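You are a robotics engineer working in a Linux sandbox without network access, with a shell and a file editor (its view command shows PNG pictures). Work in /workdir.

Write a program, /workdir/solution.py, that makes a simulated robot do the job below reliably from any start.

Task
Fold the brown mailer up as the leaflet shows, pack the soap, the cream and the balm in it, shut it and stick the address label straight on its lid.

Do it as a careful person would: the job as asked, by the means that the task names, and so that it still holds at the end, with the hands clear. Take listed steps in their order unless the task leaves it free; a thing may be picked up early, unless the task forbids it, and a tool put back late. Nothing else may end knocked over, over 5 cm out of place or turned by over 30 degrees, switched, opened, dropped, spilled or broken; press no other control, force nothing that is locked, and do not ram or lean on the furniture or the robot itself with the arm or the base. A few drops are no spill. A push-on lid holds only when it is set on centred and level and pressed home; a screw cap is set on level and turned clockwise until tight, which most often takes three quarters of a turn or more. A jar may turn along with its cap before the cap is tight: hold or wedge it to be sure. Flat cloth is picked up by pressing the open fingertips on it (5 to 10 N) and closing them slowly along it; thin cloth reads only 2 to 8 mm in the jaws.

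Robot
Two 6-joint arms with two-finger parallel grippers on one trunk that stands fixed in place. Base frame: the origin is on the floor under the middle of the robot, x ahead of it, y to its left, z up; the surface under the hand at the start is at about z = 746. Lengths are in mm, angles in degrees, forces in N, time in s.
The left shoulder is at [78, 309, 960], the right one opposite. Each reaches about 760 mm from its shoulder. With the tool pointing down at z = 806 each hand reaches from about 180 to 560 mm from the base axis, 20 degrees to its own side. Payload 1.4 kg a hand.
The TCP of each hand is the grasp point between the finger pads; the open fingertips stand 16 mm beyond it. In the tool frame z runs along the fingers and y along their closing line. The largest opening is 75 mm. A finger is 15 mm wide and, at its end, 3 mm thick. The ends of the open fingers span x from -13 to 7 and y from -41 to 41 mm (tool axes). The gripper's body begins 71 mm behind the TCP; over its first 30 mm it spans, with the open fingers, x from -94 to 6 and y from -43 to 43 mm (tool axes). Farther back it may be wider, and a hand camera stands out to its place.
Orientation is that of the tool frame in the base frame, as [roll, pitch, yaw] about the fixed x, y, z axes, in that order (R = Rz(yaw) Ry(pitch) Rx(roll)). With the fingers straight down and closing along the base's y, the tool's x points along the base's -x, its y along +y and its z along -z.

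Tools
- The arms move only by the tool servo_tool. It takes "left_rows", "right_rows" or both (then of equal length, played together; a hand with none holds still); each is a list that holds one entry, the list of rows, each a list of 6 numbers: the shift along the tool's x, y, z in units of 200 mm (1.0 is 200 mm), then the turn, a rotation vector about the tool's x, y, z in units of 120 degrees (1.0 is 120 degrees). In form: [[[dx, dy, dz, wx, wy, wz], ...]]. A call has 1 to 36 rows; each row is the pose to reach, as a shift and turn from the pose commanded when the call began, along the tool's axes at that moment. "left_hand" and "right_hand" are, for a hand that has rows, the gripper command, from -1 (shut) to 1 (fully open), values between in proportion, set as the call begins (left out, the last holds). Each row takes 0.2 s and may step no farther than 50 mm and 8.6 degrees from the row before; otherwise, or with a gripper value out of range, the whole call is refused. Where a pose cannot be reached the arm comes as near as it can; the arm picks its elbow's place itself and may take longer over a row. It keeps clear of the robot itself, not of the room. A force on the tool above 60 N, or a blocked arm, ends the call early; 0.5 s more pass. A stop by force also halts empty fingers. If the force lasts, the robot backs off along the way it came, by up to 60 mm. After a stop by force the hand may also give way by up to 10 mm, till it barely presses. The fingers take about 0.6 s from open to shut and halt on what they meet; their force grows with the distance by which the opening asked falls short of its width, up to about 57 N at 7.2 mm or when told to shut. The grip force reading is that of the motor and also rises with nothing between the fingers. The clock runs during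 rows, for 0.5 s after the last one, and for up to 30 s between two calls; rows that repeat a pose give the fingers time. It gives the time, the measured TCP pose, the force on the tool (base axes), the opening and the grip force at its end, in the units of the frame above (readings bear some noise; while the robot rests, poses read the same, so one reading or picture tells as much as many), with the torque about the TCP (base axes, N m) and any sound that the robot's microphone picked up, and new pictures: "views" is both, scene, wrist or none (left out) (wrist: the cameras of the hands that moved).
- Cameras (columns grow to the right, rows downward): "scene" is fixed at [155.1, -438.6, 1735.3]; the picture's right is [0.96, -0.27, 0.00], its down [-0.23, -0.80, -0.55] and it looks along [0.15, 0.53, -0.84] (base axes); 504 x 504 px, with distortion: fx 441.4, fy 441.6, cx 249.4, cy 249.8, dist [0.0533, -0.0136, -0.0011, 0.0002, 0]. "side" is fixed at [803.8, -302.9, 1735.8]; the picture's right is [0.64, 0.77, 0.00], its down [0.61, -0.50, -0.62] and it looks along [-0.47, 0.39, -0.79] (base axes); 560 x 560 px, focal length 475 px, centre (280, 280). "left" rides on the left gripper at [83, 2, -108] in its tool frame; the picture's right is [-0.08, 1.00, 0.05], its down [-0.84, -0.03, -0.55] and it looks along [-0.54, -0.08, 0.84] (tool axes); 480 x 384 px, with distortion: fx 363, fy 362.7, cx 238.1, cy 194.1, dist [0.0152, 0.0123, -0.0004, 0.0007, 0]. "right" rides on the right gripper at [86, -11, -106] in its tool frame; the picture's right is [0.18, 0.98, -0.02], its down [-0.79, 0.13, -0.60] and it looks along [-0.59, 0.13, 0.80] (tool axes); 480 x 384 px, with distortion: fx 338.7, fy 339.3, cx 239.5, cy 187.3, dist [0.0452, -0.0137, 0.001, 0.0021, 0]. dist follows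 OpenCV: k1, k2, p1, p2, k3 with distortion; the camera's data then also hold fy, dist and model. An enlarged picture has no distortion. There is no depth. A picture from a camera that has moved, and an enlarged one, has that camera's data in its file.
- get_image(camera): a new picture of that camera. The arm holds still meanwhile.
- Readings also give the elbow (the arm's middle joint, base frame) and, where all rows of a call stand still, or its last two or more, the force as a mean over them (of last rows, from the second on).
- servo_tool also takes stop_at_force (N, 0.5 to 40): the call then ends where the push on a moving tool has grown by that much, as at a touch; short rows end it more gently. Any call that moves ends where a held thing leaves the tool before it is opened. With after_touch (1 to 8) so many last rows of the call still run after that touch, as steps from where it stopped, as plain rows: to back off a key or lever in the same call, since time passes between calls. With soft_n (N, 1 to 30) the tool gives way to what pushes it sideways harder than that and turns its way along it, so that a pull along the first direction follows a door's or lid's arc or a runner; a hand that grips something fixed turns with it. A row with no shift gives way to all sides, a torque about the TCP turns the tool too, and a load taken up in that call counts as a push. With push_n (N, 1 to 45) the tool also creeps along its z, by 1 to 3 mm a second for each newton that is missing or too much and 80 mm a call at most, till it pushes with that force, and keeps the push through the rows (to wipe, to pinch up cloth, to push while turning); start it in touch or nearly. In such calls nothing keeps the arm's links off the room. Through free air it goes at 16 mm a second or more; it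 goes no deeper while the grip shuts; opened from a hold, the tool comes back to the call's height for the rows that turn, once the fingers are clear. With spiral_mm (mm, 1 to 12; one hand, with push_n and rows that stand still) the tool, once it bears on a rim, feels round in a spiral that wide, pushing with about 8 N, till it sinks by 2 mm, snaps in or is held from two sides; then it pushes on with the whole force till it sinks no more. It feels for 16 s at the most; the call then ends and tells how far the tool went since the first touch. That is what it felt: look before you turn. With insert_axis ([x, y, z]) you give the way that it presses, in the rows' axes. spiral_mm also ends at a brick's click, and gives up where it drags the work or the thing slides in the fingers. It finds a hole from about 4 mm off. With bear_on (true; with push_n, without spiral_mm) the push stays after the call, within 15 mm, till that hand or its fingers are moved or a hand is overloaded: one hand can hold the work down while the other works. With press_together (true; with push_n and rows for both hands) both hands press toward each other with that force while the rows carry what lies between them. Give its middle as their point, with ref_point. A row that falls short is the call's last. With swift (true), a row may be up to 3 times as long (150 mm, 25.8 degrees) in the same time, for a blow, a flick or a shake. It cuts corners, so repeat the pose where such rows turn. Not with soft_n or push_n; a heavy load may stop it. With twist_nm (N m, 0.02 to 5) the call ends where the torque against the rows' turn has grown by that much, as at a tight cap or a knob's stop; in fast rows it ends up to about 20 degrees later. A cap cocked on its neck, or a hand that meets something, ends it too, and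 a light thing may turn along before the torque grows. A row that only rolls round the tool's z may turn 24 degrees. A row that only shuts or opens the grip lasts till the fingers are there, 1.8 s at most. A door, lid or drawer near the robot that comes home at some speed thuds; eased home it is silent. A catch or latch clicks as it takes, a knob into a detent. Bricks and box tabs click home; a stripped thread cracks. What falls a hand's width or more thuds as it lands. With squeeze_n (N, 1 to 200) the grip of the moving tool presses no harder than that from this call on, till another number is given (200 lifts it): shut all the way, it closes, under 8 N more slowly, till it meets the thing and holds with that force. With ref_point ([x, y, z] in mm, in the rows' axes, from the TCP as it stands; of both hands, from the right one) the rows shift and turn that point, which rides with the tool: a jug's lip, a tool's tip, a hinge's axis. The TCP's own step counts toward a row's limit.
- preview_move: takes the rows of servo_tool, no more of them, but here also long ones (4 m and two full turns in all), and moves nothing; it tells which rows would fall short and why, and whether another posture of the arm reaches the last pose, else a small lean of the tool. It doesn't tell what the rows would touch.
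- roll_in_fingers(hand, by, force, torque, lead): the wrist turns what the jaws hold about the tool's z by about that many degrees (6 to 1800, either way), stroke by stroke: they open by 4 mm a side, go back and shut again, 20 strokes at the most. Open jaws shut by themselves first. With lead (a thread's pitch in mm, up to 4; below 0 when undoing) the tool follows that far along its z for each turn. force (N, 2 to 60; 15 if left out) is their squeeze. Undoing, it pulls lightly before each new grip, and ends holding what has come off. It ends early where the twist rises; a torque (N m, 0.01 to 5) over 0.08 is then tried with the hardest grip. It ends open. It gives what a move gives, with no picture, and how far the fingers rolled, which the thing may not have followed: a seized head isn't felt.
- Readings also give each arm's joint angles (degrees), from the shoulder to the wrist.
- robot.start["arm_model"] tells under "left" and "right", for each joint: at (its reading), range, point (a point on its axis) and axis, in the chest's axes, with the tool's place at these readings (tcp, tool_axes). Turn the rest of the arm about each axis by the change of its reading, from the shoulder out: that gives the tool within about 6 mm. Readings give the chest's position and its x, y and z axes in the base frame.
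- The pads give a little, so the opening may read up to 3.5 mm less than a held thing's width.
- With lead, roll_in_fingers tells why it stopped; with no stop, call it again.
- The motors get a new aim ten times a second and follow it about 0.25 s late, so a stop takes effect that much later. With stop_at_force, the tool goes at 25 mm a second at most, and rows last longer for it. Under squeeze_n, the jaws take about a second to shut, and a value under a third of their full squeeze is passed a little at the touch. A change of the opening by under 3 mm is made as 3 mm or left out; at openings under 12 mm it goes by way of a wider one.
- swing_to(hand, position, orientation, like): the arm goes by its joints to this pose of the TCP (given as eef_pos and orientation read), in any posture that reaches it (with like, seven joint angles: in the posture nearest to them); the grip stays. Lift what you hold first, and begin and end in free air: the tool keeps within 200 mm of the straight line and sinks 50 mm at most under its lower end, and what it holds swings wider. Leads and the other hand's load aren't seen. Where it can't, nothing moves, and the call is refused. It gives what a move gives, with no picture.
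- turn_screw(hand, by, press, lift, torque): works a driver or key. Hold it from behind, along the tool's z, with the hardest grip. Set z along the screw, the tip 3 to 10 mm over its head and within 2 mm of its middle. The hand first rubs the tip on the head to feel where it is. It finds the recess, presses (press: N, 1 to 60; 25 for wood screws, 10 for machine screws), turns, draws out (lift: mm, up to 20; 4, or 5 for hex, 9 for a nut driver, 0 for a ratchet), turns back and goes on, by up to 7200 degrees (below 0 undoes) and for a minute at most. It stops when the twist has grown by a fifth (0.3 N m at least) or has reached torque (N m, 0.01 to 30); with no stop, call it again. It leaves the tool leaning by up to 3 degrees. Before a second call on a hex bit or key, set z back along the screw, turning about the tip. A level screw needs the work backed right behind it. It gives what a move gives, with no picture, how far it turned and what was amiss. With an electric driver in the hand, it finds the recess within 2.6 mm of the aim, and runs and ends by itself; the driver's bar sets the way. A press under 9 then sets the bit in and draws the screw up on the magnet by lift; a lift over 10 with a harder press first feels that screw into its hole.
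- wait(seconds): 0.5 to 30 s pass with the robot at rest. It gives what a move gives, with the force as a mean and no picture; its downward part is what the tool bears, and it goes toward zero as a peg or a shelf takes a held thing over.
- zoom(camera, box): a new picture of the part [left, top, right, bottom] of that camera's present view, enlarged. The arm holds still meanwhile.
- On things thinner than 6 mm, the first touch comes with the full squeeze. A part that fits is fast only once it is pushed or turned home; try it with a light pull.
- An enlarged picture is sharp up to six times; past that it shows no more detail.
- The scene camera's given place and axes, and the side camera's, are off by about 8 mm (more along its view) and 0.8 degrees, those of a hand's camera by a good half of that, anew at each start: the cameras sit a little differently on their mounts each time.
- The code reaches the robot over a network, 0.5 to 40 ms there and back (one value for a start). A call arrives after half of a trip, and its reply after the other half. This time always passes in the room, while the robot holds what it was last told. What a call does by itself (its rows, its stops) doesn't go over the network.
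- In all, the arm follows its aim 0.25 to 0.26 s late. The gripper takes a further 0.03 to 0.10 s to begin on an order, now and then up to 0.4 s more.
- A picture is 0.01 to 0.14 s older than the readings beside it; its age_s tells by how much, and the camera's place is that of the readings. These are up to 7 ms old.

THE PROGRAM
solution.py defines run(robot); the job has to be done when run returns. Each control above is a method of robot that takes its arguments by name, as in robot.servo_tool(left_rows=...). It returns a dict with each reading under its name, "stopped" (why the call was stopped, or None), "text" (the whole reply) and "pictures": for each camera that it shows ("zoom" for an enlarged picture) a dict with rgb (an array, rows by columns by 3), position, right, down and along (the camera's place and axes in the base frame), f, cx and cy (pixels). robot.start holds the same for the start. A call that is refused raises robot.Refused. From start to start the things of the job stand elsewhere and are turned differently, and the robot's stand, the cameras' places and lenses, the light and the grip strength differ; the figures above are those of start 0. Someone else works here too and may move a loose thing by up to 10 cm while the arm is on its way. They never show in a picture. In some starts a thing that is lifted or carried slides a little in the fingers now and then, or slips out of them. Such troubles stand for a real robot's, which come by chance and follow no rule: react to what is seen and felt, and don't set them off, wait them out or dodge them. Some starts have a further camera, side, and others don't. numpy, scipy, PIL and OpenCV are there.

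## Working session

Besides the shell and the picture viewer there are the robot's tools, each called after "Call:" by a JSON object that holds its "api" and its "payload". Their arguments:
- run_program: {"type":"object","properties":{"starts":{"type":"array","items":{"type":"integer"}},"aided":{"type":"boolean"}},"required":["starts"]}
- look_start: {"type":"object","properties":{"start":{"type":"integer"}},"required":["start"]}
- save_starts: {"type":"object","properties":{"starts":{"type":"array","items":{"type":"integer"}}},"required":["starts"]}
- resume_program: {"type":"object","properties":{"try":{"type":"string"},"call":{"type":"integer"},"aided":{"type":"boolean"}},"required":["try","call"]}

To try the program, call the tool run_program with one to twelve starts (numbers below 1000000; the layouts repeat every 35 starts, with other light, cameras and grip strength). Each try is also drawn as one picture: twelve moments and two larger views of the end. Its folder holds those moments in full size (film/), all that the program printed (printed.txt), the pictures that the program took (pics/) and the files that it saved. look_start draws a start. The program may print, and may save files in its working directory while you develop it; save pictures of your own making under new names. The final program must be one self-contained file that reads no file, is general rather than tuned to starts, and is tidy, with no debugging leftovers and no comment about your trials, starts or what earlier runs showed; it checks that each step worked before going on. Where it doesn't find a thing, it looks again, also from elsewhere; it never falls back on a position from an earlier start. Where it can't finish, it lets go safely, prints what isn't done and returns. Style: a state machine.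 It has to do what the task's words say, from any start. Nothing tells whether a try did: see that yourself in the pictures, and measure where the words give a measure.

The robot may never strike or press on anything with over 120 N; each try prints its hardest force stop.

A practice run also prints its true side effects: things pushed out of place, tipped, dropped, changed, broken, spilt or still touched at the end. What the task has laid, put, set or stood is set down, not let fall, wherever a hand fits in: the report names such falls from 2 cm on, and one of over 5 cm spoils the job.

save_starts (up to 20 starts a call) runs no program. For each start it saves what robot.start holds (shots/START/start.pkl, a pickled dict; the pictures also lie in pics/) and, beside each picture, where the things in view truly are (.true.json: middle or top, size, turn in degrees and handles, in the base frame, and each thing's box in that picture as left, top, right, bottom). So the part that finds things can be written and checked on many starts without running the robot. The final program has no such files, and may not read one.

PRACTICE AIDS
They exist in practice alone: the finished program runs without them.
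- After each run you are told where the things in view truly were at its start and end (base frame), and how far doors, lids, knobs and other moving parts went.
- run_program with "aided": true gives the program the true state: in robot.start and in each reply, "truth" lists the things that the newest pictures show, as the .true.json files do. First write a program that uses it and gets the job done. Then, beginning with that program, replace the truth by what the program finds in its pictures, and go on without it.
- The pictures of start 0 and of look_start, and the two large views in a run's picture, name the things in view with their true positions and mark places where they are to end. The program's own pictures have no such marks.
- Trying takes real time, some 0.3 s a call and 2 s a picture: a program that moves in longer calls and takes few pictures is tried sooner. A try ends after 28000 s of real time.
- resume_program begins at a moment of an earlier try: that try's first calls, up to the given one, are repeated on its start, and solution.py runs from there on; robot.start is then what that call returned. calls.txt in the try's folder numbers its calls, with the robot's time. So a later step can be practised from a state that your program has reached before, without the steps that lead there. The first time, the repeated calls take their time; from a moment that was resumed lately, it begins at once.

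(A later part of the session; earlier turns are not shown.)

```bash
cd /workdir && for s in 106 113 133; do echo "== $s"; grep -E "rubbed|\] set l|wedged|under l|gripped|released|FAIL" runs/068_start$s/notes.txt | head -9 | cut -c1-190; done; grep -E "slide|look" runs/068_start133/notes.txt | head -13 | cut -c1-150
```

```text
== 106
[108 160s] rubbed l at [ -3.5 198.9  63.8] err [-1.5 -9.7 -5.9] F [ 0.9  0.5 -0.9] w 49.60 TRUE 
[111 168s] rubbed l at [ -2.9 198.7  65.8] err [-0.9 -9.9 -3.9] F [-2.3  0.5 -1.3] w 49.60 TRUE 
[112 171s] rubbed l at [ -2.7 198.6  65.9] err [ -0.7 -10.1  -3.9] F [-0.1  0.3 -0.7] w 49.60 TRUE 
[115 175s] set l at [ -2.9 237.1   1.5] err [-0.9  0.6  0.1] F [-1.7  0.6  4.5] w 49.60 TRUE 
[116 176s] wedged l at [ -1.5 227.9   2.6] err [0.5 5.4 0.8] F [0.9 4.5 0.3] w 49.90 TRUE 
[117 178s] under l at [ 20.9 184.9  34.7] err [-0.9  3.1 -2.7] F [-6.8 -0.1  1.4] w 49.60 TRUE 
[118 180s] gripped l at [ 20.8 198.   26.3] err [-1.  1. -2.] F [-1.2 -0.4 -2.1] w 0.00 TRUE 
[118 180s] FAILURE the side flap did not come off the table ['state_tip', 'tip_up']
[131 204s] rubbed l at [ -3.1 198.8  64.7] err [-1.1 -9.8 -4.9] F [ 0.2  0.  -0.5] w 49.90 TRUE 
== 113
[123 188s] rubbed l at [ -2.9 209.   66.5] err [-0.9  0.4 -4.5] F [0.2 2.7 0.5] w 50.60 TRUE Linner=12 Louter=17 Ltop=13
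[124 191s] rubbed l at [ -2.9 209.   66.5] err [-0.9  0.4 -4.5] F [-0.2  2.4 -0.3] w 50.60 TRUE 
[127 195s] set l at [ -2.4 237.3   3.1] err [-0.4  0.8  1.7] F [0.9 2.  5.2] w 50.20 TRUE Linner=-1 Louter=2 Ltop=-1
[128 197s] wedged l at [ -3.5 228.    4.5] err [-1.5  5.5  1.1] F [0.3 4.8 1.6] w 50.60 TRUE 
[129 199s] under l at [ 10.5 202.5  30. ] err [-11.3  20.6  -7.3] F [-8.5  5.7  2.2] w 50.60 TRUE Louter=7 box[389, -83, 744] yaw-5 tilt0
[130 200s] gripped l at [ 14.4 201.3  33.8] err [-7.4  4.3  5.4] F [-2.4  0.3  1.6] w 2.60 TRUE Linner=27 Louter=1 Ltop=11 box[389, -84, 744] yaw-6 tilt0
[144 231s] released l at [  6.3 246.1 100.1] err [-0.2  1.   0.7] F [ 1.8 -0.4 -1.5] w 30.10 TRUE Lfront ear=0 Linner=13 Louter=6 Ltop=1 box[381, -89, 759] yaw-2 tilt16 front=16
[238 426s] under l at [ -1.  195.7  55.6] err [2.4 2.4 1.5] F [-0.5  1.2  1.6] w 50.20 TRUE Linner=21 Louter=0 Ltop=-1 Router=1 box[378, -97, 744] yaw-3 tilt0 front=90
[269 475s] FAILURE the tabs of the left wall did not click home ['state_roll', 'roll_flap']
== 133
[123 195s] FAILURE the blank does not slide to its place ['state_align']
[165 262s] rubbed l at [ -5.4 195.6  61.6] err [ -3.4 -13.   -8. ] F [-0.5  1.  -0.4] w 49.90 TRUE 
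[168 269s] rubbed l at [ -2.5 210.3  61.9] err [-0.5  1.7 -7.6] F [ 0.2  3.4 -0.8] w 50.20 TRUE Linner=13 Louter=14 Ltop=14
[169 272s] rubbed l at [ -2.5 210.4  61.9] err [-0.5  1.7 -7.6] F [-0.1  3.1 -0.1] w 50.20 TRUE 
[172 276s] set l at [ -1.9 236.8   1.6] err [0.1 0.3 0.3] F [1.7 1.4 3.1] w 49.60 TRUE Linner=0 Louter=1 Ltop=0
[173 278s] wedged l at [ -1.7 221.8   2.8] err [ 0.3 -0.7  0.9] F [ 3.7  3.  -1.2] w 49.90 TRUE Louter=3
[174 280s] under l at [ 25.1 184.   33.9] err [-2.9  2.8 -3. ] F [-4.6 -1.2  0.3] w 49.90 TRUE Linner=5 Louter=10 Ltop=6
[175 281s] gripped l at [ 27.1 185.9  31.4] err [ -0.9 -10.4   3.6] F [-2.1 -5.  -0.2] w 2.00 TRUE Linner=14 Louter=13 Ltop=11
[189 310s] released l at [ -2.6 246.6  96. ] err [ 1.   0.4 -0.3] F [-0.2 -1.8 -1.4] w 30.20 TRUE Linner=6 Louter=2 Ltop=0 Rfront ear=0 box[435, 107, 768] yaw23 tilt21 front=21
[72 112s] look [ 0. -0. -0.] TRUE 
[72 112s] slide left 120/8/180 0.29
[73 116s] slide right 150/16/180 0.27
[76 122s] slide [-1.3 -0.1  0. ] l at [-79.8 162.2   2.5] err [17.1  5.4  1.9] F [ 6.7 -0.8  2.5] w 0.00 TRUE box[463, 68, 748] yaw-18 tilt0
[76 122s] slide [-0.5 -2.   0. ] r at [  57.6 -106.5    3.4] err [-0.8 25.1  1.7] F [7.3 2.5 1.7] w 0.00 TRUE 
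[77 124s] slide [-2.6  1.1  0. ] l at [-114.6  153.2    2.4] err [14.6 -3.   1.8] F [ 5.  -0.4  0.2] w 0.00 TRUE 
[77 124s] slide [-0.2 -2.5  0. ] r at [  58.4 -102.8    3.7] err [-4.7  6.1  2. ] F [-3.6 -2.   3.9] w 0.00 TRUE 
[78 125s] slide [-3.   1.8  0. ] l at [-126.5  151.     2.1] err [13.3 -0.2  1.5] F [ 5.  -0.6  3.4] w 0.00 TRUE 
[78 125s] slide [ 1.5 -2.4  0. ] r at [  57.7 -104.4    3.9] err [-13.8  -5.5   2.1] F [-7.8 -4.   9.6] w 0.00 TRUE 
[79 126s] slide [-3.   2.4  0. ] l at [-127.   152.4    1.6] err [12.8  1.2  1. ] F [ 2.5 -0.1  6.5] w 0.00 TRUE 
[79 126s] slide [ 2.8 -2.2  0. ] r at [  59.3 -105.5    3.7] err [-12.2  -6.6   2. ] F [-8.2 -2.8  9.9] w 0.00 TRUE 
[86 134s] look [ 24. -30. -18.] TRUE 
[86 134s] slide left 120/8/180 0.29
```

```bash
cd /workdir && grep -E "slide (l|r)|look|CHECK" runs/068_start133/notes.txt | head -26 | cut -c1-110 | paste - - - ; cat > /tmp/t.py <<'EOF'
import sys; sys.path.insert(0,'tools')
from data import *
for run,ns in (('068_start133',(74,75,76)),):
  L=load(run)
  for e in L:
    if e['n'] in ns:
        m=inv(e['place']); h='right'; job=job_of(run,1); a=job.arms[h]
        qa=a.chain.solve(e['aim'][h],e['q'][h][0])[0]
        print(e['n'],apply(m@e['pose'][h],TIP),e['q'][h][0],np.round(qa-e['q'][h][0],2).tolist())
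EOF
python3 /tmp/t.py; sed -n 1,60p src/b_card.py
```

```text
[0 0s] == CHECKPOINT survey TRUE 	[67 108s] == CHECKPOINT align TRUE box[464, 63, 748] yaw-17 tilt0	[72 112s] look [ 0. -0. -0.] TRUE 
[72 112s] slide left 120/8/180 0.29	[73 116s] slide right 150/16/180 0.27	[86 134s] look [ 24. -30. -18.] TRUE 
[86 134s] slide left 120/8/180 0.29	[87 138s] slide right 150/16/180 0.27	[100 156s] look [ 21. -24. -18.] TRUE 
[100 156s] slide left 120/8/180 0.29	[101 160s] slide right 150/16/180 0.27	[114 177s] look [ 14. -21. -15.] TRUE 
[114 177s] slide left 120/8/180 0.29	[115 181s] slide right -150/8/180 0.38	[129 200s] == CHECKPOINT align TRUE box[445, 94, 748] yaw-6 tilt0
[134 205s] look [ 6. -4. -6.] TRUE 	[134 205s] slide left 120/8/180 0.29	[135 211s] slide right -150/8/180 0.31
[147 227s] look [ 7. -1. -4.] TRUE box[446, 97, 748] yaw-4 tilt0	[147 227s] slide left 120/8/180 0.29	[148 230s] slide right -150/8/180 0.30
[160 246s] look [ 9.  4. -3.] TRUE box[448, 102, 748] yaw-3 tilt0	[160 246s] == CHECKPOINT tip TRUE 	[195 316s] look [-9.5  6.5 -1. ] TRUE Lfront ear=1
[195 316s] == CHECKPOINT prop TRUE 	[210 345s] look [ 8.5  0.5 -2. ] TRUE 	
74 [  72.4 -167.     1.2] [ 25.2  59.9  63.8  53.9 104.4  32.5] [0.06, 0.17, 0.47, -0.64, 0.11, 0.03]
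75 [  67.5 -160.5    0. ] [ 26.9  61.4  61.3  56.2 106.5  34.1] [1.31, 1.32, 0.51, -1.9, -3.97, 1.25]
76 [  57.6 -106.5    3.4] [ 30.6  62.9  57.2  53.2 102.2  32.3] [0.58, 1.23, 0.72, 0.9, -2.18, 0.12]
from a_kin import *  # DEV


# ---------------------------------------------------------------- the mailer's shape
# Mailer frame: origin on the table under the middle of the bottom, x toward the lid,
# y to the left, z up. Lengths are those of the die cut.

THICK = 3.0
MID = THICK / 2
DEPTH, WIDTH, HEIGHT = 56.5, 98.3, 63.0
LID_AT, TUCK_AT, TUCK_END = 119.4, 227.8, 284.4
EAR_AT, EAR_END = 95.0, 147.5
TOP_AT, INNER_AT, INNER_END = 161.4, 168.1, 229.5
WING_AT, WING_END = 86.7, 141.1
SIGN = {"left": 1, "right": -1}


class Panel:
    """A stiff part of the blank. Its rim lists (x, y, cut): cut marks the edge to the next corner."""

    def __init__(self, parent, point, axis, rim, holes=()):
        self.parent, self.point, self.axis = parent, vec(*point, MID), np.array(axis, float)
        self.outline = np.array([c[:2] for c in rim], float)
        places, normals = [], []
        for loop, way in [(rim, 1)] + [(hole, -1) for hole in holes]:
            xy = np.array([c[:2] for c in loop], float)
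            nxt = np.roll(xy, -1, 0)
            way *= np.sign((xy[:, 0] * nxt[:, 1] - xy[:, 1] * nxt[:, 0]).sum())
            for a, b, corner in zip(xy, nxt, loop):
                length = np.linalg.norm(b - a)
                count = max(1, int((length - 3) / 4))
                if corner[2] and length > 4:
                    for s in (np.arange(count) - (count - 1) / 2) * 4 / length + 0.5:
                        places.append([*(a + s * (b - a)), MID])
                        normals.append(way * vec(b[1] - a[1], a[0] - b[0], 0) / length)
        self.places, self.normals = np.reshape(places, (-1, 3)), np.reshape(normals, (-1, 3))
        self.corner = self.outline.min(0) - 2
        cover = np.ones((np.ptp(self.outline, axis=0)[::-1] + 5).astype(int), np.uint8)
        cv2.fillPoly(cover, [np.round((self.outline - self.corner) * 8).astype(np.int32)], 0, shift=3)
        self.beside = ndimage.distance_transform_edt(cover) - ndimage.distance_transform_edt(1 - cover)

    def outside(self, xy):
        """How far points in the panel's plane lie beyond its rim; negative within."""
        within = np.clip(xy - self.corner, 0, np.array(self.beside.shape[::-1]) - 1)
        i = np.round(within).astype(int)
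        return self.beside[i[..., 1], i[..., 0]] + np.linalg.norm(xy - self.corner - within, axis=-1)

    def covers(self, xy):
        return self.outside(xy) < 0


def die_cut():
    def both(half):
        back = [(x, -y, half[i - 1][2] if i else 0) for i, (x, y, _) in enumerate(half)]
        return half + back[::-1]

    slots = [[(a * 17.7, b * 89.6, 1), (a * 41.3, b * 89.6, 1), (a * 41.3, b * 94.1, 1), (a * 17.7, b * 94.1, 1)]
             for a in (1, -1) for b in (1, -1)]
    panels = {
        "bottom": Panel(None, (-DEPTH, 0), -EY, both([(-DEPTH, WIDTH, 0), (DEPTH, WIDTH, 0)]), slots),
```

```bash
cd /workdir && grep CHECK runs/068_start106/notes.txt | cut -c1-60; cat > exp/p.py <<'EOF'
def main(robot):
    self=revive(Job,robot); hand='left'
    self.hold("right", -2, [-45], 24)
    arm, way, opening = self.arms[hand], 1, 50
    rim, spot = self.flap_rim(hand, -2), vec(0, way * opening / 2, TIP[2]); inward = -rim[:3, 1]
    def at(out, up, tilt): return fork(rim, way, opening, tilt, 0, out, up + 1.9 * math.sin(math.radians(max(tilt,0))))
    def P(steps,tilt,z,tag):
        self.rig.play({hand: [at(out, z + up, tilt) for out, up, _, _ in steps]}, None, {hand: [push * inward + lift * EZ for _, _, push, lift in steps]})
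        p=apply(inv(self.place)@arm.pose,spot); t=true_angles()
        return '%s %.1f/%.1f F%.1f,%.1f o%.1f'%(tag,p[1],p[2],arm.force[1],arm.force[2],t.get('left outer',-9))
    for tilt,N,d in ((12,4.5,0),(12,4.5,1.5),(12,3,1.5),(12,2,1),(3,3,1.5),(25,3,1.5),(25,4.5,1.5)):
        self.go(hand, at(7, 22, tilt), opening, [at(7, 0, tilt)], 40)
        self.rig.press(hand, -3 * EZ, 2); z=(apply(arm.pose, spot) - apply(arm.goal, spot))[2]+0.3
        o=['%d %.1f %.1f z%.1f'%(tilt,N,d,apply(arm.pose, spot)[2])]
        h=0.6*(d==0)
        o.append(P([(7, h, 0, -d), (5, h, d/2, -d), (3, h, d, -d), (1, h, 1+d/2, -d)] + [(-0.5, h, min(N,2+d/2), -d)] * 2,tilt,z,'in'))
        o.append(P([(-0.5, 0, 2.5, -4)] * 2*(d==0) + [(-0.5, 0, N, -1)] * 2,tilt,z,'seat'))
        o.append(P([(-0.5, k, N, 0.3) for k in (3, 6, 9,12)],tilt,z,'up'))
        note(*o,tr().split('box')[-1][:24]*('box' in tr()))
        self.rig.line(hand,[at(10,14,tilt)])
EOF
python3 tools/build.py exp/p.py runs/068_start106/ck_$(grep "CHECKPOINT tip" runs/068_start106/notes.txt | head -1 | sed 's/\[\([0-9]*\) .*/\1/').pkl; cat tools/bm
```

```text
[0 0s] == CHECKPOINT survey TRUE 
[71 101s] == CHECKPOINT align TRUE box[385, 10, 761] yaw-20 
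[103 145s] == CHECKPOINT tip TRUE 
[126 190s] == CHECKPOINT tip TRUE 
#!/bin/sh
# build + mock: tools/bm exp runs/../ck.pkl [start]
cd /workdir; python3 tools/build.py exp/$1.py ${2:+runs/$2} && timeout 200 python3 tools/mock.py ${3:-31} | cut -c1-440 | grep -v " at \[\|^ *[~^]*$" | tail -${4:-14}
```

Call:
{"api": "resume_program", "payload": {"try": "068_start106", "call": 103, "aided": true}}

```text
start 106: the program ran to its end; ended at 205 s after 44 calls; force stops 0; side effects: order is still touched; picture: runs/069_start106/film.png
truly, at the start (base frame, mm): brown mailer middle [385.0, 10.0, 761.0], turned -110.0 degrees; soap middle [546.0, 473.0, 775.0], turned 94.0 degrees; brown mailer inside top [389.0, 9.0, 763.0], turned -110.0 degrees; cream middle [470.0, 420.0, 776.0], turned 135.0 degrees; balm middle [429.0, 330.0, 774.0], turned -53.0 degrees; address label middle [335.0, -360.0, 835.0], turned -123.0 degrees; label feeder middle [356.0, -374.0, 797.0], turned -123.0 degrees; brown mailer left front ear middle [344.0, 152.0, 761.0], turned to -0.0 degrees (shut 90.0, open 0.0); teal t-shirt middle [269.0, -564.0, 797.0], its own corners (two of the hem, then the upper outer ends) [[259.0, -643.0, 761.0], [257.0, -569.0, 761.0], [367.0, -526.0, 761.0], [181.0, -607.0, 761.0]], the middle of its top edge [292.0, -482.0, 765.0], 19% lying open; brown mailer left inner wall middle [453.0, 198.0, 761.0], turned to 0.0 degrees (shut 90.0, open 0.0); brown mailer left wall top middle [441.0, 165.0, 761.0], turned to 0.0 degrees (shut 90.0, open 0.0); brown mailer left outer wall middle [429.0, 133.0, 761.0], turned to -0.0 degrees (shut 90.0, open 0.0); brown mailer front wall middle [303.0, 40.0, 761.0], turned to 0.0 degrees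 (shut 90.0, open 0.0); washcloth middle [481.0, -551.0, 781.0], its own corners [[464.0, -597.0, 763.0], [546.0, -518.0, 763.0], [449.0, -526.0, 799.0], [380.0, -609.0, 763.0]], 28% lying open; brown mailer right inner wall middle [318.0, -177.0, 761.0], turned to 0.0 degrees (shut 90.0, open 0.0); order board middle [483.0, 401.0, 763.0], turned -32.0 degrees
truly, at the end (base frame, mm): brown mailer middle [386.0, -12.0, 761.0], turned -94.0 degrees; soap middle [546.0, 473.0, 775.0], turned 94.0 degrees; brown mailer inside top [390.0, -13.0, 763.0], turned -94.0 degrees; cream middle [470.0, 420.0, 776.0], turned 135.0 degrees; balm middle [429.0, 330.0, 774.0], turned -53.0 degrees; address label middle [335.0, -360.0, 835.0], turned -123.0 degrees; brown mailer left inner wall middle [399.0, 186.0, 763.0], turned to 1.1 degrees (shut 90.0, open 0.0); brown mailer left wall top middle [397.0, 152.0, 761.0], turned to 1.0 degrees (shut 90.0, open 0.0); brown mailer right outer wall middle [377.0, -142.0, 761.0], turned to 0.0 degrees (shut 90.0, open 0.0); brown mailer left outer wall middle [395.0, 117.0, 761.0], turned to -0.0 degrees (shut 90.0, open 0.0); brown mailer front wall middle [298.0, -6.0, 761.0], turned to 0.0 degrees (shut 90.0, open 0.0); brown mailer back wall middle [474.0, -18.0, 761.0], turned to 0.0 degrees (shut 90.0, open 0.0); brown mailer right front ear middle [291.0, -126.0, 761.0], turned to 0.0 degrees (shut 90.0, open 0.0); brown mailer right back ear middle [464.0, -138.0, 761.0], turned to 0.0 degrees (shut 90.0, open 0.0); brown mailer right wall top middle [375.0, -177.0, 761.0], turned to 0.0 degrees (shut 90.0, open 0.0); brown mailer left front ear middle [307.0, 113.0, 761.0], turned to -0.0 degrees (shut 90.0, open 0.0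)
truly, parts that move: brown mailer left front ear turns from 90 (shut) to 0 (open) degrees: -0 at the start, -0 to -0 on the way, -0 at the end; brown mailer left inner wall turns from 90 (shut) to 0 (open) degrees: 0 at the start, 0 to 2.1 on the way, 1.1 at the end; brown mailer left wall top turns from 90 (shut) to 0 (open) degrees: 0 at the start, -0.1 to 2.4 on the way, 1 at the end; brown mailer left outer wall turns from 90 (shut) to 0 (open) degrees: -0 at the start, -0 to 4.3 on the way, -0 at the end; brown mailer front wall turns from 90 (shut) to 0 (open) degrees: 0 at the start, 0 to 0 on the way, 0 at the end; brown mailer right inner wall turns from 90 (shut) to 0 (open) degrees: 0 at the start, 0 to 0 on the way, 0 at the end; brown mailer right wall top turns from 90 (shut) to 0 (open) degrees: 0 at the start, 0 to 0 on the way, 0 at the end; brown mailer right outer wall turns from 90 (shut) to 0 (open) degrees: -0 at the start, -0 to -0 on the way, 0 at the end
```

```bash
cd /workdir && cat runs/069*/notes.txt | cut -c1-200; for s in 113 133; do echo == $s; awk '/CHECKPOINT back/{f=1} f' runs/068_start$s/notes.txt | grep -v -E "plan|hold|choose|search" | sed 's/ at \[[^]]*\]//; s/ F \[[^]]*\]//; s/TRUE //; s/CHECKPOINT//' | cut -c1-130 | head -42; done
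```

```text
[103 0s] hold right -90/22/162 0.00
[110 160s] 12 4.5 0.0 z0.8 in 228.0/2.4 F1.9,0.7 o0.0 seat 227.3/1.8 F2.9,2.2 o0.0 up 227.1/14.6 F2.3,-0.6 o3.6 
[116 167s] 12 4.5 1.5 z1.0 in 227.5/1.7 F2.9,2.9 o0.1 seat 227.1/1.5 F2.7,0.8 o0.1 up 226.3/13.7 F2.2,-1.3 o4.2 
[122 174s] 12 3.0 1.5 z0.9 in 227.6/1.3 F2.0,1.6 o0.1 seat 227.4/1.5 F2.6,1.6 o0.1 up 226.8/14.5 F2.0,-1.6 o4.2 
[128 182s] 12 2.0 1.0 z0.9 in 227.7/1.4 F2.1,0.3 o0.1 seat 227.7/1.4 F2.3,1.3 o0.1 up 227.4/13.8 F1.3,-1.2 o4.3 
[134 189s] 3 3.0 1.5 z0.7 in 227.6/1.4 F4.7,3.2 o0.0 seat 227.4/2.1 F3.2,1.8 o0.2 up 227.6/12.8 F2.1,-0.5 o3.4 
[140 197s] 25 3.0 1.5 z1.0 in 227.9/2.2 F2.7,2.6 o0.0 seat 227.6/2.3 F2.7,1.5 o0.0 up 227.3/12.8 F2.2,-1.4 o3.9 
[146 204s] 25 4.5 1.5 z1.6 in 227.8/2.3 F3.1,0.8 o0.1 seat 227.2/2.7 F2.8,0.3 o0.1 up 226.5/14.2 F4.4,-1.7 o4.0 
[147 205s] wall 82 cpu 1
== 113
[164 265s] ==  back 
[168 282s] back l err [-21.   34.9   9.5] w 0.00 Lback ear=-14 Rback ear=-14 Router=-0 back=143 lid=11
[169 284s] back 20 N 158 l err [-27.2  35.9  -5.1] w 0.00 Lback ear=-29 Rback ear=-29 back=150 lid=23
[170 285s] back 12 N 158 l err [-28.4  35.3  -5.4] w 0.00 Lback ear=-44 Rback ear=-44 back=153 lid=17
[171 287s] back 5 N 158 l err [-28.2  34.7  -4.6] w 0.00 Lback ear=-50 Rback ear=-50 lid=15
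[172 288s] back 5 N 158 l err [-28.3  34.7  -4.7] w 0.00 
[173 290s] back 5 N 158 l err [-28.3  34.7  -4.7] w 0.00 
[174 291s] back 5 N 158 l err [-28.3  34.7  -4.7] w 0.00 
[175 293s] back 5 N 158 l err [-28.3  34.7  -4.7] w 0.00 
[176 294s] back 5 N 158 l err [-28.3  34.7  -4.7] w 0.00 
[178 298s] back l err [ 0.4  1.  -2.1] w 0.00 Lback ear=-27 Rback ear=-27 back=94 lid=8
[183 303s] look [0. 0. 0.] 
[183 303s] ==  front 
[186 322s] front l err [-2.9  0.2  4.6] w 26.20 Lfront ear=-6 Rfront ear=-5 front=139
[187 323s] front 20 N 149 l err [-1.7  0.3 -2.5] w 25.60 Lfront ear=-17 Rfront ear=-17 front=145
[188 325s] front 20 N 152 l err [-0.3  0.1 -4.6] w 25.60 Lfront ear=-27 Rfront ear=-27 front=148
[189 326s] front 16 N 152 l err [ 0.5  0.2 -4.6] w 25.90 Lfront ear=-32 Rfront ear=-32
[190 328s] front 11 N 152 l err [ 0.9  0.1 -3.9] w 25.90 Lfront ear=-35 Rfront ear=-35 front=150
[191 329s] front 7 N 151 l err [ 0.6 -0.4 -2.8] w 25.90 
[192 331s] front 5 N 149 l err [ 0.8 -0.3 -1.2] w 25.90 Lfront ear=-30 Rfront ear=-30 front=148
[193 332s] front 5 N 149 l err [ 0.8 -0.3 -1.3] w 25.90 
[194 334s] front 5 N 149 l err [ 0.8 -0.3 -1.3] w 25.90 
[196 337s] front l err [ 0.7 -0.  -0.2] w 25.90 Lfront ear=-15 Rfront ear=-15 front=88
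[201 342s] look [0. 0. 0.] 
[201 342s] ==  ear left back 
[203 353s] left back ear l err [3.3 0.7 2.3] w 0.00 Lback ear=163 back=79
[205 364s] left back ear l err [-0.2  0.1 -0.1] w 0.00 Lback ear=97 box[381, -91, 744] yaw-3 tilt0
[210 366s] look [ 0.  0. -1.] 
[210 366s] ==  ear left front 
[212 376s] left front ear l err [-7.7 -3.1 -1.7] w 0.00 Lfront ear=164 front=83
[214 387s] left front ear l err [-0.4 -0.2 -0.3] w 0.00 Lfront ear=98
[219 390s] look [ 0.  0. -1.] 
[219 390s] ==  flap left 
[223 401s] took r err [-1.  -0.3 -1.8] w 2.20 Rfront ear=-6 box[380, -91, 744] yaw-2 tilt0 front=91
[227 414s] lid l err [-0.2 -0.9 -1.2] w 0.00 back=92
[229 417s] lid l err [-0.3 -0.5 -0. ] w 0.00 
[234 420s] look [2.1 0.1 0.1] 
[236 423s] heeled r err [ 1.3 -2.1 -1.9] w 2.20 Router=5 Rtop=3 box[380, -97, 768] yaw-2 tilt10 front=88
[238 426s] under l err [2.4 2.4 1.5] w 50.20 Linner=21 Louter=0 Ltop=-1 Router=1 box[378, -97, 744] yaw-3 tilt0 front=90
[239 431s] flap up l err [-3.   2.3 -6.7] w 30.40 
[241 440s] flap eased l err [-0.6  0.6 -0.8] w 30.40 
[247 443s] look [-1.2  0.1 -0.4] 
== 133
[210 345s] ==  back 
[214 359s] back l err [-14.9  15.7   5.3] w 0.00 Lback ear=-22 Louter=-0 Rback ear=-22 Router=0 back=146 lid=8
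[215 361s] back 20 N 165 l err [-24.5  17.5 -15.5] w 0.00 Lback ear=-74 Rback ear=-74 back=162
[216 362s] back 12 N 164 l err [-24.   16.5 -13.8] w 0.00 lid=7
[217 364s] back 5 N 160 l err [-22.   15.   -9.8] w 0.00 Lback ear=-70 Rback ear=-70 back=159
[218 366s] back 5 N 160 l err [-22.   15.   -9.8] w 0.00 
[219 367s] back 5 N 160 l err [-22.   15.   -9.8] w 0.00 
[220 369s] back 5 N 160 l err [-22.   15.   -9.8] w 0.00 
[221 370s] back 5 N 160 l err [-22.   15.   -9.8] w 0.00 
[222 372s] back 5 N 160 l err [-22.   15.   -9.8] w 0.00 
[224 376s] back l err [ 0.2  1.3 -2.5] w 0.00 Lback ear=-39 Rback ear=-39 back=95 lid=2
[229 379s] look [0. 0. 0.] 
[229 379s] ==  front 
[232 398s] front l err [-5.5  1.2  2.3] w 26.10 Lfront ear=-6 Rfront ear=-6 front=139
[233 399s] front 20 N 152 l err [-3.   1.3 -6. ] w 25.80 Lfront ear=-27 Rfront ear=-27 front=148
[234 401s] front 16 N 153 l err [-2.1  1.2 -6.3] w 25.80 Lfront ear=-34 Rfront ear=-34 front=150
[235 402s] front 11 N 152 l err [-1.7  1.1 -5.1] w 25.80 box[447, 109, 748] yaw20 tilt0
[236 404s] front 8 N 150 l err [-1.5  1.2 -3.7] w 26.10 Lfront ear=-31 Rfront ear=-31
[237 405s] front 6 N 149 l err [-1.7  1.1 -3.2] w 26.10 Lfront ear=-28 Rfront ear=-28 front=148
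[238 407s] front 5 N 149 l err [-1.7  1.1 -2.5] w 26.10 
[239 408s] front 6 N 149 l err [-1.6  1.5 -2.9] w 25.80 
[240 410s] front 5 N 149 l err [-1.6  1.4 -2.8] w 25.80 
[242 413s] front l err [ 0.6  0.9 -1. ] w 26.10 Lfront ear=-15 Rfront ear=-15 front=87
[247 417s] look [ 0.  0. -1.] 
[247 417s] ==  ear left back 
[249 428s] left back ear l err [7.7 2.3 3.6] w 0.00 back=92
[251 439s] left back ear l err [-0.5  0.8 -1.1] w 0.00 
[256 441s] look [ 0.  0. -1.] 
[256 441s] ==  ear left front 
[258 452s] left front ear l err [-6.3  0.1 -1.4] w 0.00 Lfront ear=166 front=82
[260 462s] left front ear l err [-0.4  0.   0.3] w 0.00 Lfront ear=98
[265 465s] look [ 0.  0. -1.] 
[265 465s] ==  flap left 
[269 472s] took r err [-1.2  0.9 -2.1] w 2.60 box[445, 108, 748] yaw20 tilt0 front=91
[272 479s] lid l err [-0.9  0.6 -1.1] w 0.00 
[274 481s] lid l err [ 0.1  0.  -0.2] w 0.00 
[279 485s] look [-0.2 -0.9 -0.9] 
[281 488s] heeled r err [-0.  -1.1 -4. ] w 2.60 Router=6 Rtop=2 box[448, 101, 769] yaw20 tilt9 front=88
[283 491s] under l err [ 0.4  0.3 -1.1] w 49.90 Linner=11 Louter=13 Ltop=6 Router=1 box[446, 103, 748] yaw20 tilt0 front=91
[284 496s] flap up l err [ 4.8 48.1 -6.7] w 30.70 Lback ear=-63 Lfront ear=117 Linner=3 Louter=91 Ltop=9
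[286 503s] !! {'stopped': 'stopped in row 5 (left hand): the held thing left the tool; the commanded pose is now the measured one'
[287 506s] flap eased l err [-0.5 -1.3  0. ] w 29.90 Lback ear=-39 Lfront ear=98 Linner=7 Louter=50 Ltop=1 back=80
```

```bash
cd /workdir && cat > /tmp/e1.py <<'EOF'
import sys; sys.path.insert(0,'tools')
from ed import *
between('h_walls','            steps = ([(7, 0.6','            st(self, "rubbed"','''            self.rig.play({hand: [at(out, z, 12) for out in (7, 5, 3, 1, -0.5, -0.5, -0.5)]}, None,
                          {hand: [push * inward - 1.5 * EZ for push in (0, 0.8, 1.5, 1.8, 2.7, 2.7, 3)]})
            bends = [(0, 0), (1, 1), (2, 2), (3, 4), (5, 6), (8, 10), (11, 15), (14, 21), (17, 28), (19, 35), (20, 42), (20, 48)]
            arc = [self.flap_rim(hand, -2, *bend) for bend in bends]
            self.rig.play({hand: [shifted(at(-0.5, z, 12), (r - rim)[:3, 3]) for r in arc]}, None,
                          {hand: [r[:3, :3] @ vec(0, -3.3 - roll / 40, 0.3 + roll / 40) for r, (_, roll) in zip(arc, bends)]})
''')
sub('h_walls','''            if astray() @ arc[-1][:3, 1] > -11:''','''            if astray() @ arc[-1][:3, 1] > -7.5:''')
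sub('h_walls','''[at(12, 60, 20)]''','''[at(12, 75, 20)]''')
sub('h_walls','''        arm, force = self.arms[hand], 20.0
        push = unit(self.panel(wall, {wall: OVERBEND})[:3, 2] - 2.2 * EZ)
        for _ in range(8):
            self.rig.press(hand, force * push, 5)
            u, _, z = apply(inv(self.place) @ arm.pose, spot)
            along = DEPTH + (u if wall == "front" else -u)
            angle = 180 - math.degrees(math.atan2(z - 5, along))
            st(self, f"{wall} {force:.0f} N {angle:.0f}", hand)  # TRACE
            force = np.clip(force + np.clip(1.3 * (SET_AT - angle), -7, 5) - 1.5, 5, 30)
''','''        arm, force = self.arms[hand], 10.0
        push = unit(self.panel(wall, {wall: OVERBEND})[:3, 2] - 2.2 * EZ)
        for _ in range(10):
            self.rig.press(hand, force * push, 4)
            u, _, z = apply(inv(self.place) @ arm.pose, spot)
            along = DEPTH + (u if wall == "front" else -u)
            angle = 180 - math.degrees(math.atan2(z - 5, along))
            st(self, f"{wall} {force:.0f} N {angle:.0f}", hand)  # TRACE
            force = np.clip(force + np.clip(1.5 * (SET_AT - angle), -7, 5), 4, 30)
''')
sub('f_moves','3.5 * (nook[2] == 0)','2.0 * (nook[2] == 0)')
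sub('f_moves','''        stages = [self.place] * 2
        for place in places:
            a, n = stages[-1], steps_between(stages[-1], place, 8, 2.5)
            stages += [blend(a, place, (i + 1) / n) for i in range(n)]
        stages += stages[-1:] * 2
''','''        stages = [self.place]
        for place in places:
            a, n = stages[-1], steps_between(stages[-1], place, 7, 2.0)
            stages += [blend(a, place, (i + 1) / n) for i in range(n)]
        stages = [blend(*stages[:2], k) for k in (0, 0.15, 0.5)] + stages[1:] + stages[-1:] * 2
''')
sub('f_moves','''            pushes[hand] = np.array([down * (0.75 * unit(b[:3, 3] - a[:3, 3] - 0.5 * EZ) - EZ) - 2.5 * s * p[:3, :3] @ unit(outward)
                                     for a, b, p in zip(path, path[1:], stages)])
''','''            drags = [0.75 * unit(b[:3, 3] - a[:3, 3] + 3 * EZ) * vec(1, 1, 0) for a, b in zip(path, path[1:])]
            pushes[hand] = np.array([down * (drag - EZ) - 2.5 * s * p[:3, :3] @ unit(outward) for drag, p in zip(drags, stages)])
''')
sub('f_moves','''                      {h: [-down * EZ, pushes[h][0] + down / 2 * EZ] for h in HANDS})''','''                      {h: np.linspace(-down * EZ, pushes[h][0] + down / 4 * EZ, 5) for h in HANDS})''')
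EOF
python3 /tmp/e1.py; sed -n 60,312p src/b_card.py; sed -n 1,36p src/d_plan.py
```

```text
        "bottom": Panel(None, (-DEPTH, 0), -EY, both([(-DEPTH, WIDTH, 0), (DEPTH, WIDTH, 0)]), slots),
        "front": Panel(None, (-DEPTH, 0), EY, both(
            [(-DEPTH, 95.7, 0), (-119.1, 95.7, 1), (-119.1, 11, 1), (-113.6, 9.5, 1), (-109.6, 5.5, 1),
             (-108.1, 0.1, 1)])),
        "back": Panel("bottom", (DEPTH, 0), -EY, both([(DEPTH, 95.7, 0), (LID_AT, 95.7, 0)])),
        "lid": Panel("back", (LID_AT, 0), -EY, both(
            [(LID_AT, 87.7, 0), (220.7, 87.7, 1), (228.4, 87.7, 1), (228.4, 82.7, 0)])),
        "tuck": Panel("lid", (TUCK_AT, 0), -EY, both(
            [(TUCK_AT, 82.7, 1), (264.4, 82.7, 1), (272.1, 81.2, 1), (278.5, 76.8, 1), (282.9, 70.4, 1),
             (TUCK_END, 62.7, 1)])),
    }
    ear = [(59.4, EAR_AT, 1), (59.4, 144, 1), (62.6, EAR_END, 1), (101.3, EAR_END, 1), (115.1, 122.8, 1),
           (116.9, EAR_AT, 0)]
    for side, s in SIGN.items():
        for name, parent, at, rim in (
            ("outer", "bottom", WIDTH, [(-56.5, WIDTH, 1), (-57.7, 104, 1), (-57.7, 162.2, 0), (57.7, 162.2, 1),
                                        (57.7, 104, 1), (56.5, WIDTH, 0)]),
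            ("top", side + " outer", TOP_AT, [(-53.7, TOP_AT, 1), (-53.6, INNER_AT, 0), (53.6, INNER_AT, 1),
                                              (53.7, TOP_AT, 0)]),
            ("inner", side + " top", INNER_AT, [
                (-53.6, INNER_AT, 1), (-50.7, INNER_END, 1), (-40.5, INNER_END, 0), (-38.5, 232.5, 0),
                (-20.5, 232.5, 0), (-18.5, INNER_END, 1), (18.5, INNER_END, 0), (20.5, 232.5, 0), (38.5, 232.5, 0),
                (40.5, INNER_END, 1), (50.7, INNER_END, 1), (53.6, INNER_AT, 0)]),
            ("front ear", "front", EAR_AT, [(-x, y, cut) for x, y, cut in ear]),
            ("back ear", "back", EAR_AT, ear),
            ("wing", "lid", WING_AT, [(121.4, WING_AT, 1), (123.9, 98, 1), (130.6, 110, 1), (141.2, 122.2, 1),
                                      (153.7, 132.2, 1), (167.9, WING_END, 1), (202.9, WING_END, 1),
                                      (221.2, WING_AT, 0)]),
        ):
            panels[f"{side} {name}"] = Panel(parent, (0, s * at), s * EX, [(x, s * y, cut) for x, y, cut in rim])
    return panels


PANELS = die_cut()


def folded(angles):
    """Pose of each panel in the mailer frame. Bottom and front wall both swing up from the table, about one crease."""
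    poses = {}
    for name, p in PANELS.items():
        poses[name] = poses.get(p.parent, np.eye(4)) @ hinge(p.point, p.axis, angles.get(name, 0.0))
    return poses


def cut_edges(angles):
    """Points along all cut edges with their outward normals and their panels' normals."""
    poses = folded(angles)
    places = np.vstack([apply(poses[n], p.places) for n, p in PANELS.items()])
    normals = np.vstack([p.normals @ poses[n][:3, :3].T for n, p in PANELS.items()])
    faces = np.vstack([np.tile(poses[n][:3, 2], (len(p.places), 1)) for n, p in PANELS.items()])
    return places, normals, faces


EDGE_OWNER = np.concatenate([[n] * len(p.places) for n, p in PANELS.items()])


def in_sight(angles, places, owners, eye):
    """Which points no other panel hides from the eye."""
    seen = np.ones(len(places), bool)
    for name, t in folded(angles).items():
        back = inv(t)
        a, b = apply(back, places), apply(back, eye)
        s = (MID - a[:, 2]) / (b[2] - a[:, 2] + 1e-9)
        cross = a + s[:, None] * (b - a)
        seen &= ~((s > 0) & (s < 1) & (np.abs(a[:, 2] - MID) > MID + 0.2) & (owners != name)
                  & PANELS[name].covers(cross[:, :2]))
    return seen


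# ---------------------------------------------------------------- pictures

class View:
    """A picture with its camera."""

    def __init__(self, picture):
        self.rgb = np.asarray(picture["rgb"], np.uint8)
        axes = np.c_[picture["right"], picture["down"], picture["along"]]
        self.pose = frame(Rotation.from_matrix(axes).as_matrix(), picture["position"])
        self.f = vec(picture["f"], picture.get("fy", picture["f"]))
        self.centre = vec(picture["cx"], picture["cy"]) - 0.5
        self.dist = np.array(picture.get("dist", np.zeros(5)), float)
        log = np.log(self.rgb.astype(np.float32) + 6)
        self.layers = np.dstack([np.log(self.rgb.astype(np.float32) @ np.float32([0.3, 0.59, 0.11]) + 6),
                                 log[..., 0] - log[..., 1], log[..., 1] - log[..., 2]])
        self.free = np.ones(self.rgb.shape[:2], np.float32)

    def distort(self, xy):
        k1, k2, p1, p2, k3 = self.dist
        x, y = xy[..., 0], xy[..., 1]
        r2 = np.minimum(x * x + y * y, 1.5)
        s = 1 + r2 * (k1 + r2 * (k2 + r2 * k3))
        return np.stack([x * s + 2 * p1 * x * y + p2 * (r2 + 2 * x * x),
                         y * s + p1 * (r2 + 2 * y * y) + 2 * p2 * x * y], -1)

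    def project(self, pts, pose):
        c = apply(inv(pose), pts)
        xy = np.clip(c[..., :2] / np.maximum(c[..., 2:], 1e-3), -4, 4)
        return self.distort(xy) * self.f + self.centre

    def rays(self, px, pose):
        seen = (np.asarray(px, float) - self.centre) / self.f
        xy = seen.copy()
        for _ in range(5):
            xy += seen - self.distort(xy)
        return np.concatenate([xy, np.ones_like(xy[..., :1])], -1) @ pose[:3, :3].T

    def on_plane(self, px, pose, z):
        d = self.rays(px, pose)
        return pose[:3, 3] + d * (z - pose[2, 3]) / d[..., 2:]


def sample(image, px):
    """The image's values at these pixels; zero outside."""
    flat = np.ascontiguousarray(px, np.float32).reshape(-1, px.shape[-2], 2)
    out = cv2.remap(image, flat, None, cv2.INTER_LINEAR, borderMode=cv2.BORDER_CONSTANT)
    return out.reshape(px.shape[:-1] + image.shape[2:])


def plan_grid(low, high, step, z):
    x, y = np.meshgrid(np.arange(low[0], high[0], step), np.arange(low[1], high[1], step))
    return np.dstack([x, y, np.full_like(x, z)])


def placed(x, y, yaw, z=0.0):
    return frame(rot(EZ, yaw), (x, y, z))


def search_blank(view, pose, reach, yaws, step):
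    """Best place of the flat blank on the plane z = 0, within reach of the origin, and its score."""
    half = np.ceil((300 + np.asarray(reach)) / step) * step
    px = view.project(plan_grid(-half, half + 1, step, THICK), pose)
    coarse = max(0.5, 0.4 * step * view.f[0] / np.linalg.norm(pose[:3, 3]))
    valid = cv2.erode((sample(view.free, px) > 0.99).astype(np.float32), np.ones((5, 5)))
    red = cv2.GaussianBlur(sample(cv2.GaussianBlur(view.layers[..., 1], (0, 0), coarse), px), (0, 0), 1.0)
    slope = np.dstack(np.gradient(red)[::-1])
    slope *= (valid / (np.linalg.norm(slope, axis=2) + 0.02))[..., None]
    dark = cv2.morphologyEx(view.layers[..., 0], cv2.MORPH_BLACKHAT, np.ones((7, 7)))
    dark = sample(cv2.GaussianBlur(np.clip(dark - 0.1, 0, 0.4), (0, 0), coarse), px) * valid
    dark = cv2.GaussianBlur(dark, (0, 0), 1.0) - cv2.GaussianBlur(dark, (0, 0), 4.0)
    field = np.dstack([slope, 5 * dark]).astype(np.float32)
    places, normals, _ = cut_edges({})
    size = int(np.ceil(300 / step))
    best = (-1.0, None)
    for yaw in yaws:
        r = rot(EZ, yaw)
        p, n = places @ r.T, normals @ r.T
        facing = (n * unit(pose[:3, 3] - p)).sum(1) > 0.1
        stencil = np.zeros((2 * size + 1, 2 * size + 1, 3), np.float32)
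        i = np.round(p[:, :2] / step).astype(int) + size
        np.add.at(stencil, (i[:, 1], i[:, 0]), np.c_[-n[:, :2], facing])
        _, score, _, at = cv2.minMaxLoc(cv2.matchTemplate(field, stencil, cv2.TM_CCORR))
        if score > best[0]:
            best = (score, placed(*((np.array(at) + size) * step - half), yaw))
    return best[1], best[0]


def profiles(view, px, across, reach):
    """The picture's layers along short lines through px, and whether each line is unobstructed."""
    offsets = np.arange(-reach, reach + 0.1, 0.5)
    line = px[:, None] + offsets[None, :, None] * across[:, None]
    along = across[:, None, ::-1] * vec(1, -1)
    values = sum(sample(view.layers, line + k * along) for k in (-1.5, 0, 1.5)) / 3
    return offsets, values, sample(view.free, line) > 0.99


def peaks(offsets, score, spread):
    """Sub-pixel place and height of the best peak in each row, nearer ones preferred."""
    top = (score >= np.roll(score, 1, 1)) & (score > np.roll(score, -1, 1))
    i = np.argmax(np.where(top, np.minimum(score, 2.5) * np.exp(-0.5 * (offsets / spread) ** 2), 0), 1)
    i = np.clip(i, 1, len(offsets) - 2)
    a, b, c = (score[np.arange(len(i)), i + k] for k in (-1, 0, 1))
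    shift = np.clip(0.5 * (a - c) / np.minimum(a - 2 * b + c, -1e-9), -1, 1)
    return offsets[i] + 0.5 * shift, np.where(top[np.arange(len(i)), i] & (np.minimum(a, c) > 0), b, 0)


def match_edges(view, pose, angles, spread, only=None):
    """Look for the mailer's cut edges near where they should show.

    Returns the edge points used, how far off their panel's middle plane each is taken,
    the search directions, the found pixels and a weight for each.
    """
    places, normals, faces = cut_edges(angles)
    sight = unit(pose[:3, 3] - places)
    side = np.sign((faces * sight).sum(1))
    px = view.project(places, pose)
    along = view.project(places + np.cross(faces, normals), pose) - px
    across = unit(along[:, ::-1] * vec(1, -1) + 1e-9)
    across *= np.sign(((view.project(places + normals, pose) - px) * across).sum(1))[:, None]
    width = np.abs(((view.project(places + THICK * faces, pose) - px) * across).sum(1))
    dark = ((normals * sight).sum(1) > 0) & (width > 0.5)
    lift = np.where(dark, 0, side * MID)
    px = view.project(places + lift[:, None] * faces, pose)
    use = (sample(view.free, px) > 0.99) & in_sight(angles, places, EDGE_OWNER, pose[:3, 3])
    use &= ~crowded(angles, places + 2.6 * normals)
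    if only is not None:
        use &= np.isin(EDGE_OWNER, only)
    index = np.flatnonzero(use)
    if not len(index):
        return index, lift[index], across[index], px[index], lift[index]
    px, across, width, dark = px[index], across[index], width[index], dark[index]
    margin = 0.5 * width.max() + 3
    offsets, values, free = profiles(view, px, across, np.ceil(2.5 * spread + margin))
    light = ndimage.gaussian_filter1d(values[..., 0], 1.2, axis=1)
    rise = np.gradient(light, axis=1)
    rows, cols = np.arange(len(px))[:, None], np.arange(len(offsets))[None]
    k = np.maximum(np.round(width), 2).astype(int)[:, None]
    before, after = -rise[rows, np.maximum(cols - k, 0)], rise[rows, np.minimum(cols + k, cols.max())]
    ridge = np.where(np.minimum(before, after) > 0, np.sqrt(np.abs(before * after)), 0) / 0.04
    step = -ndimage.gaussian_filter1d(values[..., 1], 2.5, axis=1, order=1) / 0.009
    score = np.where(dark[:, None], ridge, step) * ndimage.minimum_filter1d(free, 13, axis=1)
    score[:, np.abs(offsets) > 2.5 * spread + 0.6] = 0
    offset, height = peaks(offsets, score, spread)
    weight = np.clip(height - 0.4, 0, 1) * np.where(dark, 1.0, 0.5)
    return index, lift[index], across, px + offset[:, None] * across, weight


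def crowded(angles, points):
    """Which points lie within some panel: an edge so close to another is no clear feature."""
    hit = np.zeros(len(points), bool)
    for name, t in folded(angles).items():
        p = apply(inv(t), points)
        hit |= (np.abs(p[:, 2] - MID) < MID) & PANELS[name].covers(p[:, :2]) & (EDGE_OWNER != name)
    return hit


def refine(x, sigma, measure, spreads):
    """Robust Gauss-Newton fit. measure(x, spread) gives a residual function and weights."""
    x0, x = np.array(x, float), np.array(x, float)
    prior = 1 / np.asarray(sigma, float) ** 2
    for spread in spreads:
        residual, weight = measure(x, spread)
        r = residual(x)
        jac = np.stack([(residual(x + d) - r) / 0.02 for d in 0.02 * np.eye(len(x))], 1)
        step = np.zeros(len(x))
        for _ in range(6):
            w = weight / (1 + ((r + jac @ step) / (0.4 * spread)) ** 2) / (0.5 * spread) ** 2
            info = jac.T @ (jac * w[:, None])
            step = -np.linalg.solve(info + np.diag(prior), jac.T @ (w * r) + prior * (x - x0))
        x += step
    return x, info, residual(x), weight


def fit_camera(view, pose, angles, sigma, spreads, only=None):
    """The camera's pose in the mailer frame, with its information matrix and the edges' agreement."""
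    def measure(x, spread):
        index, lift, across, found, weight = match_edges(view, nudge(pose, x), angles, spread, only)
        places, _, faces = cut_edges(angles)
        pts = places[index] + lift[:, None] * faces[index]
        return (lambda y: ((view.project(pts, nudge(pose, y)) - found) * across).sum(1)), weight

    x, info, r, weight = refine(np.zeros(6), sigma, measure, spreads)
    good = int(((np.abs(r) < 1.2) & (weight > 0.1)).sum())
    return nudge(pose, x), info, good, good / max(len(r), 1)
from c_rig import *  # DEV


# ---------------------------------------------------------------- room to move

def hand_spheres(opening):
    """Spheres (x, y, z, radius) in tool axes that fill the gripper and its camera."""
    spheres = []
    for z in (14.5, 11.5, 8.5, 5.5, 2, -2, -7, -13, -21, -31, -42, -53):
        r = np.interp(z, FINGER_Z, FINGER_HALF) / 2
        back = np.interp(z, (-53, -46, -33, 16), (-95, -73, -53, -6))
        for x in np.linspace(6.5 - r, back + 1.3 * r, 2 + int((6.5 - back) / (8 + 2 * r))):
            spheres += [(x, s * (opening / 2 + r), z, r + 0.5) for s in (1, -1)]
    reach = max(39, opening / 2 + 24) - 11
    spheres += [(x, y, -74, 14) for x in np.linspace(-4, -85, 4) for y in np.linspace(-reach, reach, 4)]
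    spheres += [(-44, 0, z, 30) for z in (-105, -135)] + [(-80, 0, -98, 17), (84, 0, -120, 21)]
    spheres += [(x, 0, -120, 9) for x in (-5, 15, 35, 55)]
    return np.array(spheres, float)


LINK_BLEND = np.array([np.eye(5)[i] * (1 - s) + np.eye(5)[i + 1] * s for i in (0, 1) for s in np.arange(0, 1, 0.2)]
                      + list(np.eye(5)[2:]))
LINK_RADII = vec(48, 38, 38, 38, 48, 52, 42, 38, 38, 38, 44, 40, 48)


def body_spheres(arm, poses, opening=0.0, loaded=False):
    """Centres (pose, sphere, 3) and radii of the whole arm at these tool poses, and its joints' margins."""
    poses = np.asarray(poses)
    q, joints = arm.posture(poses)
    hand = np.vstack([hand_spheres(opening), *arm.load * loaded])
    centres = hand[:, :3] @ np.swapaxes(poses[..., :3, :3], -1, -2) + poses[..., None, :3, 3]
    return np.concatenate([centres, LINK_BLEND @ joints], -2), np.r_[hand[:, 3], LINK_RADII], arm.chain.margin(q)


Block = namedtuple("Block", "place half")
```

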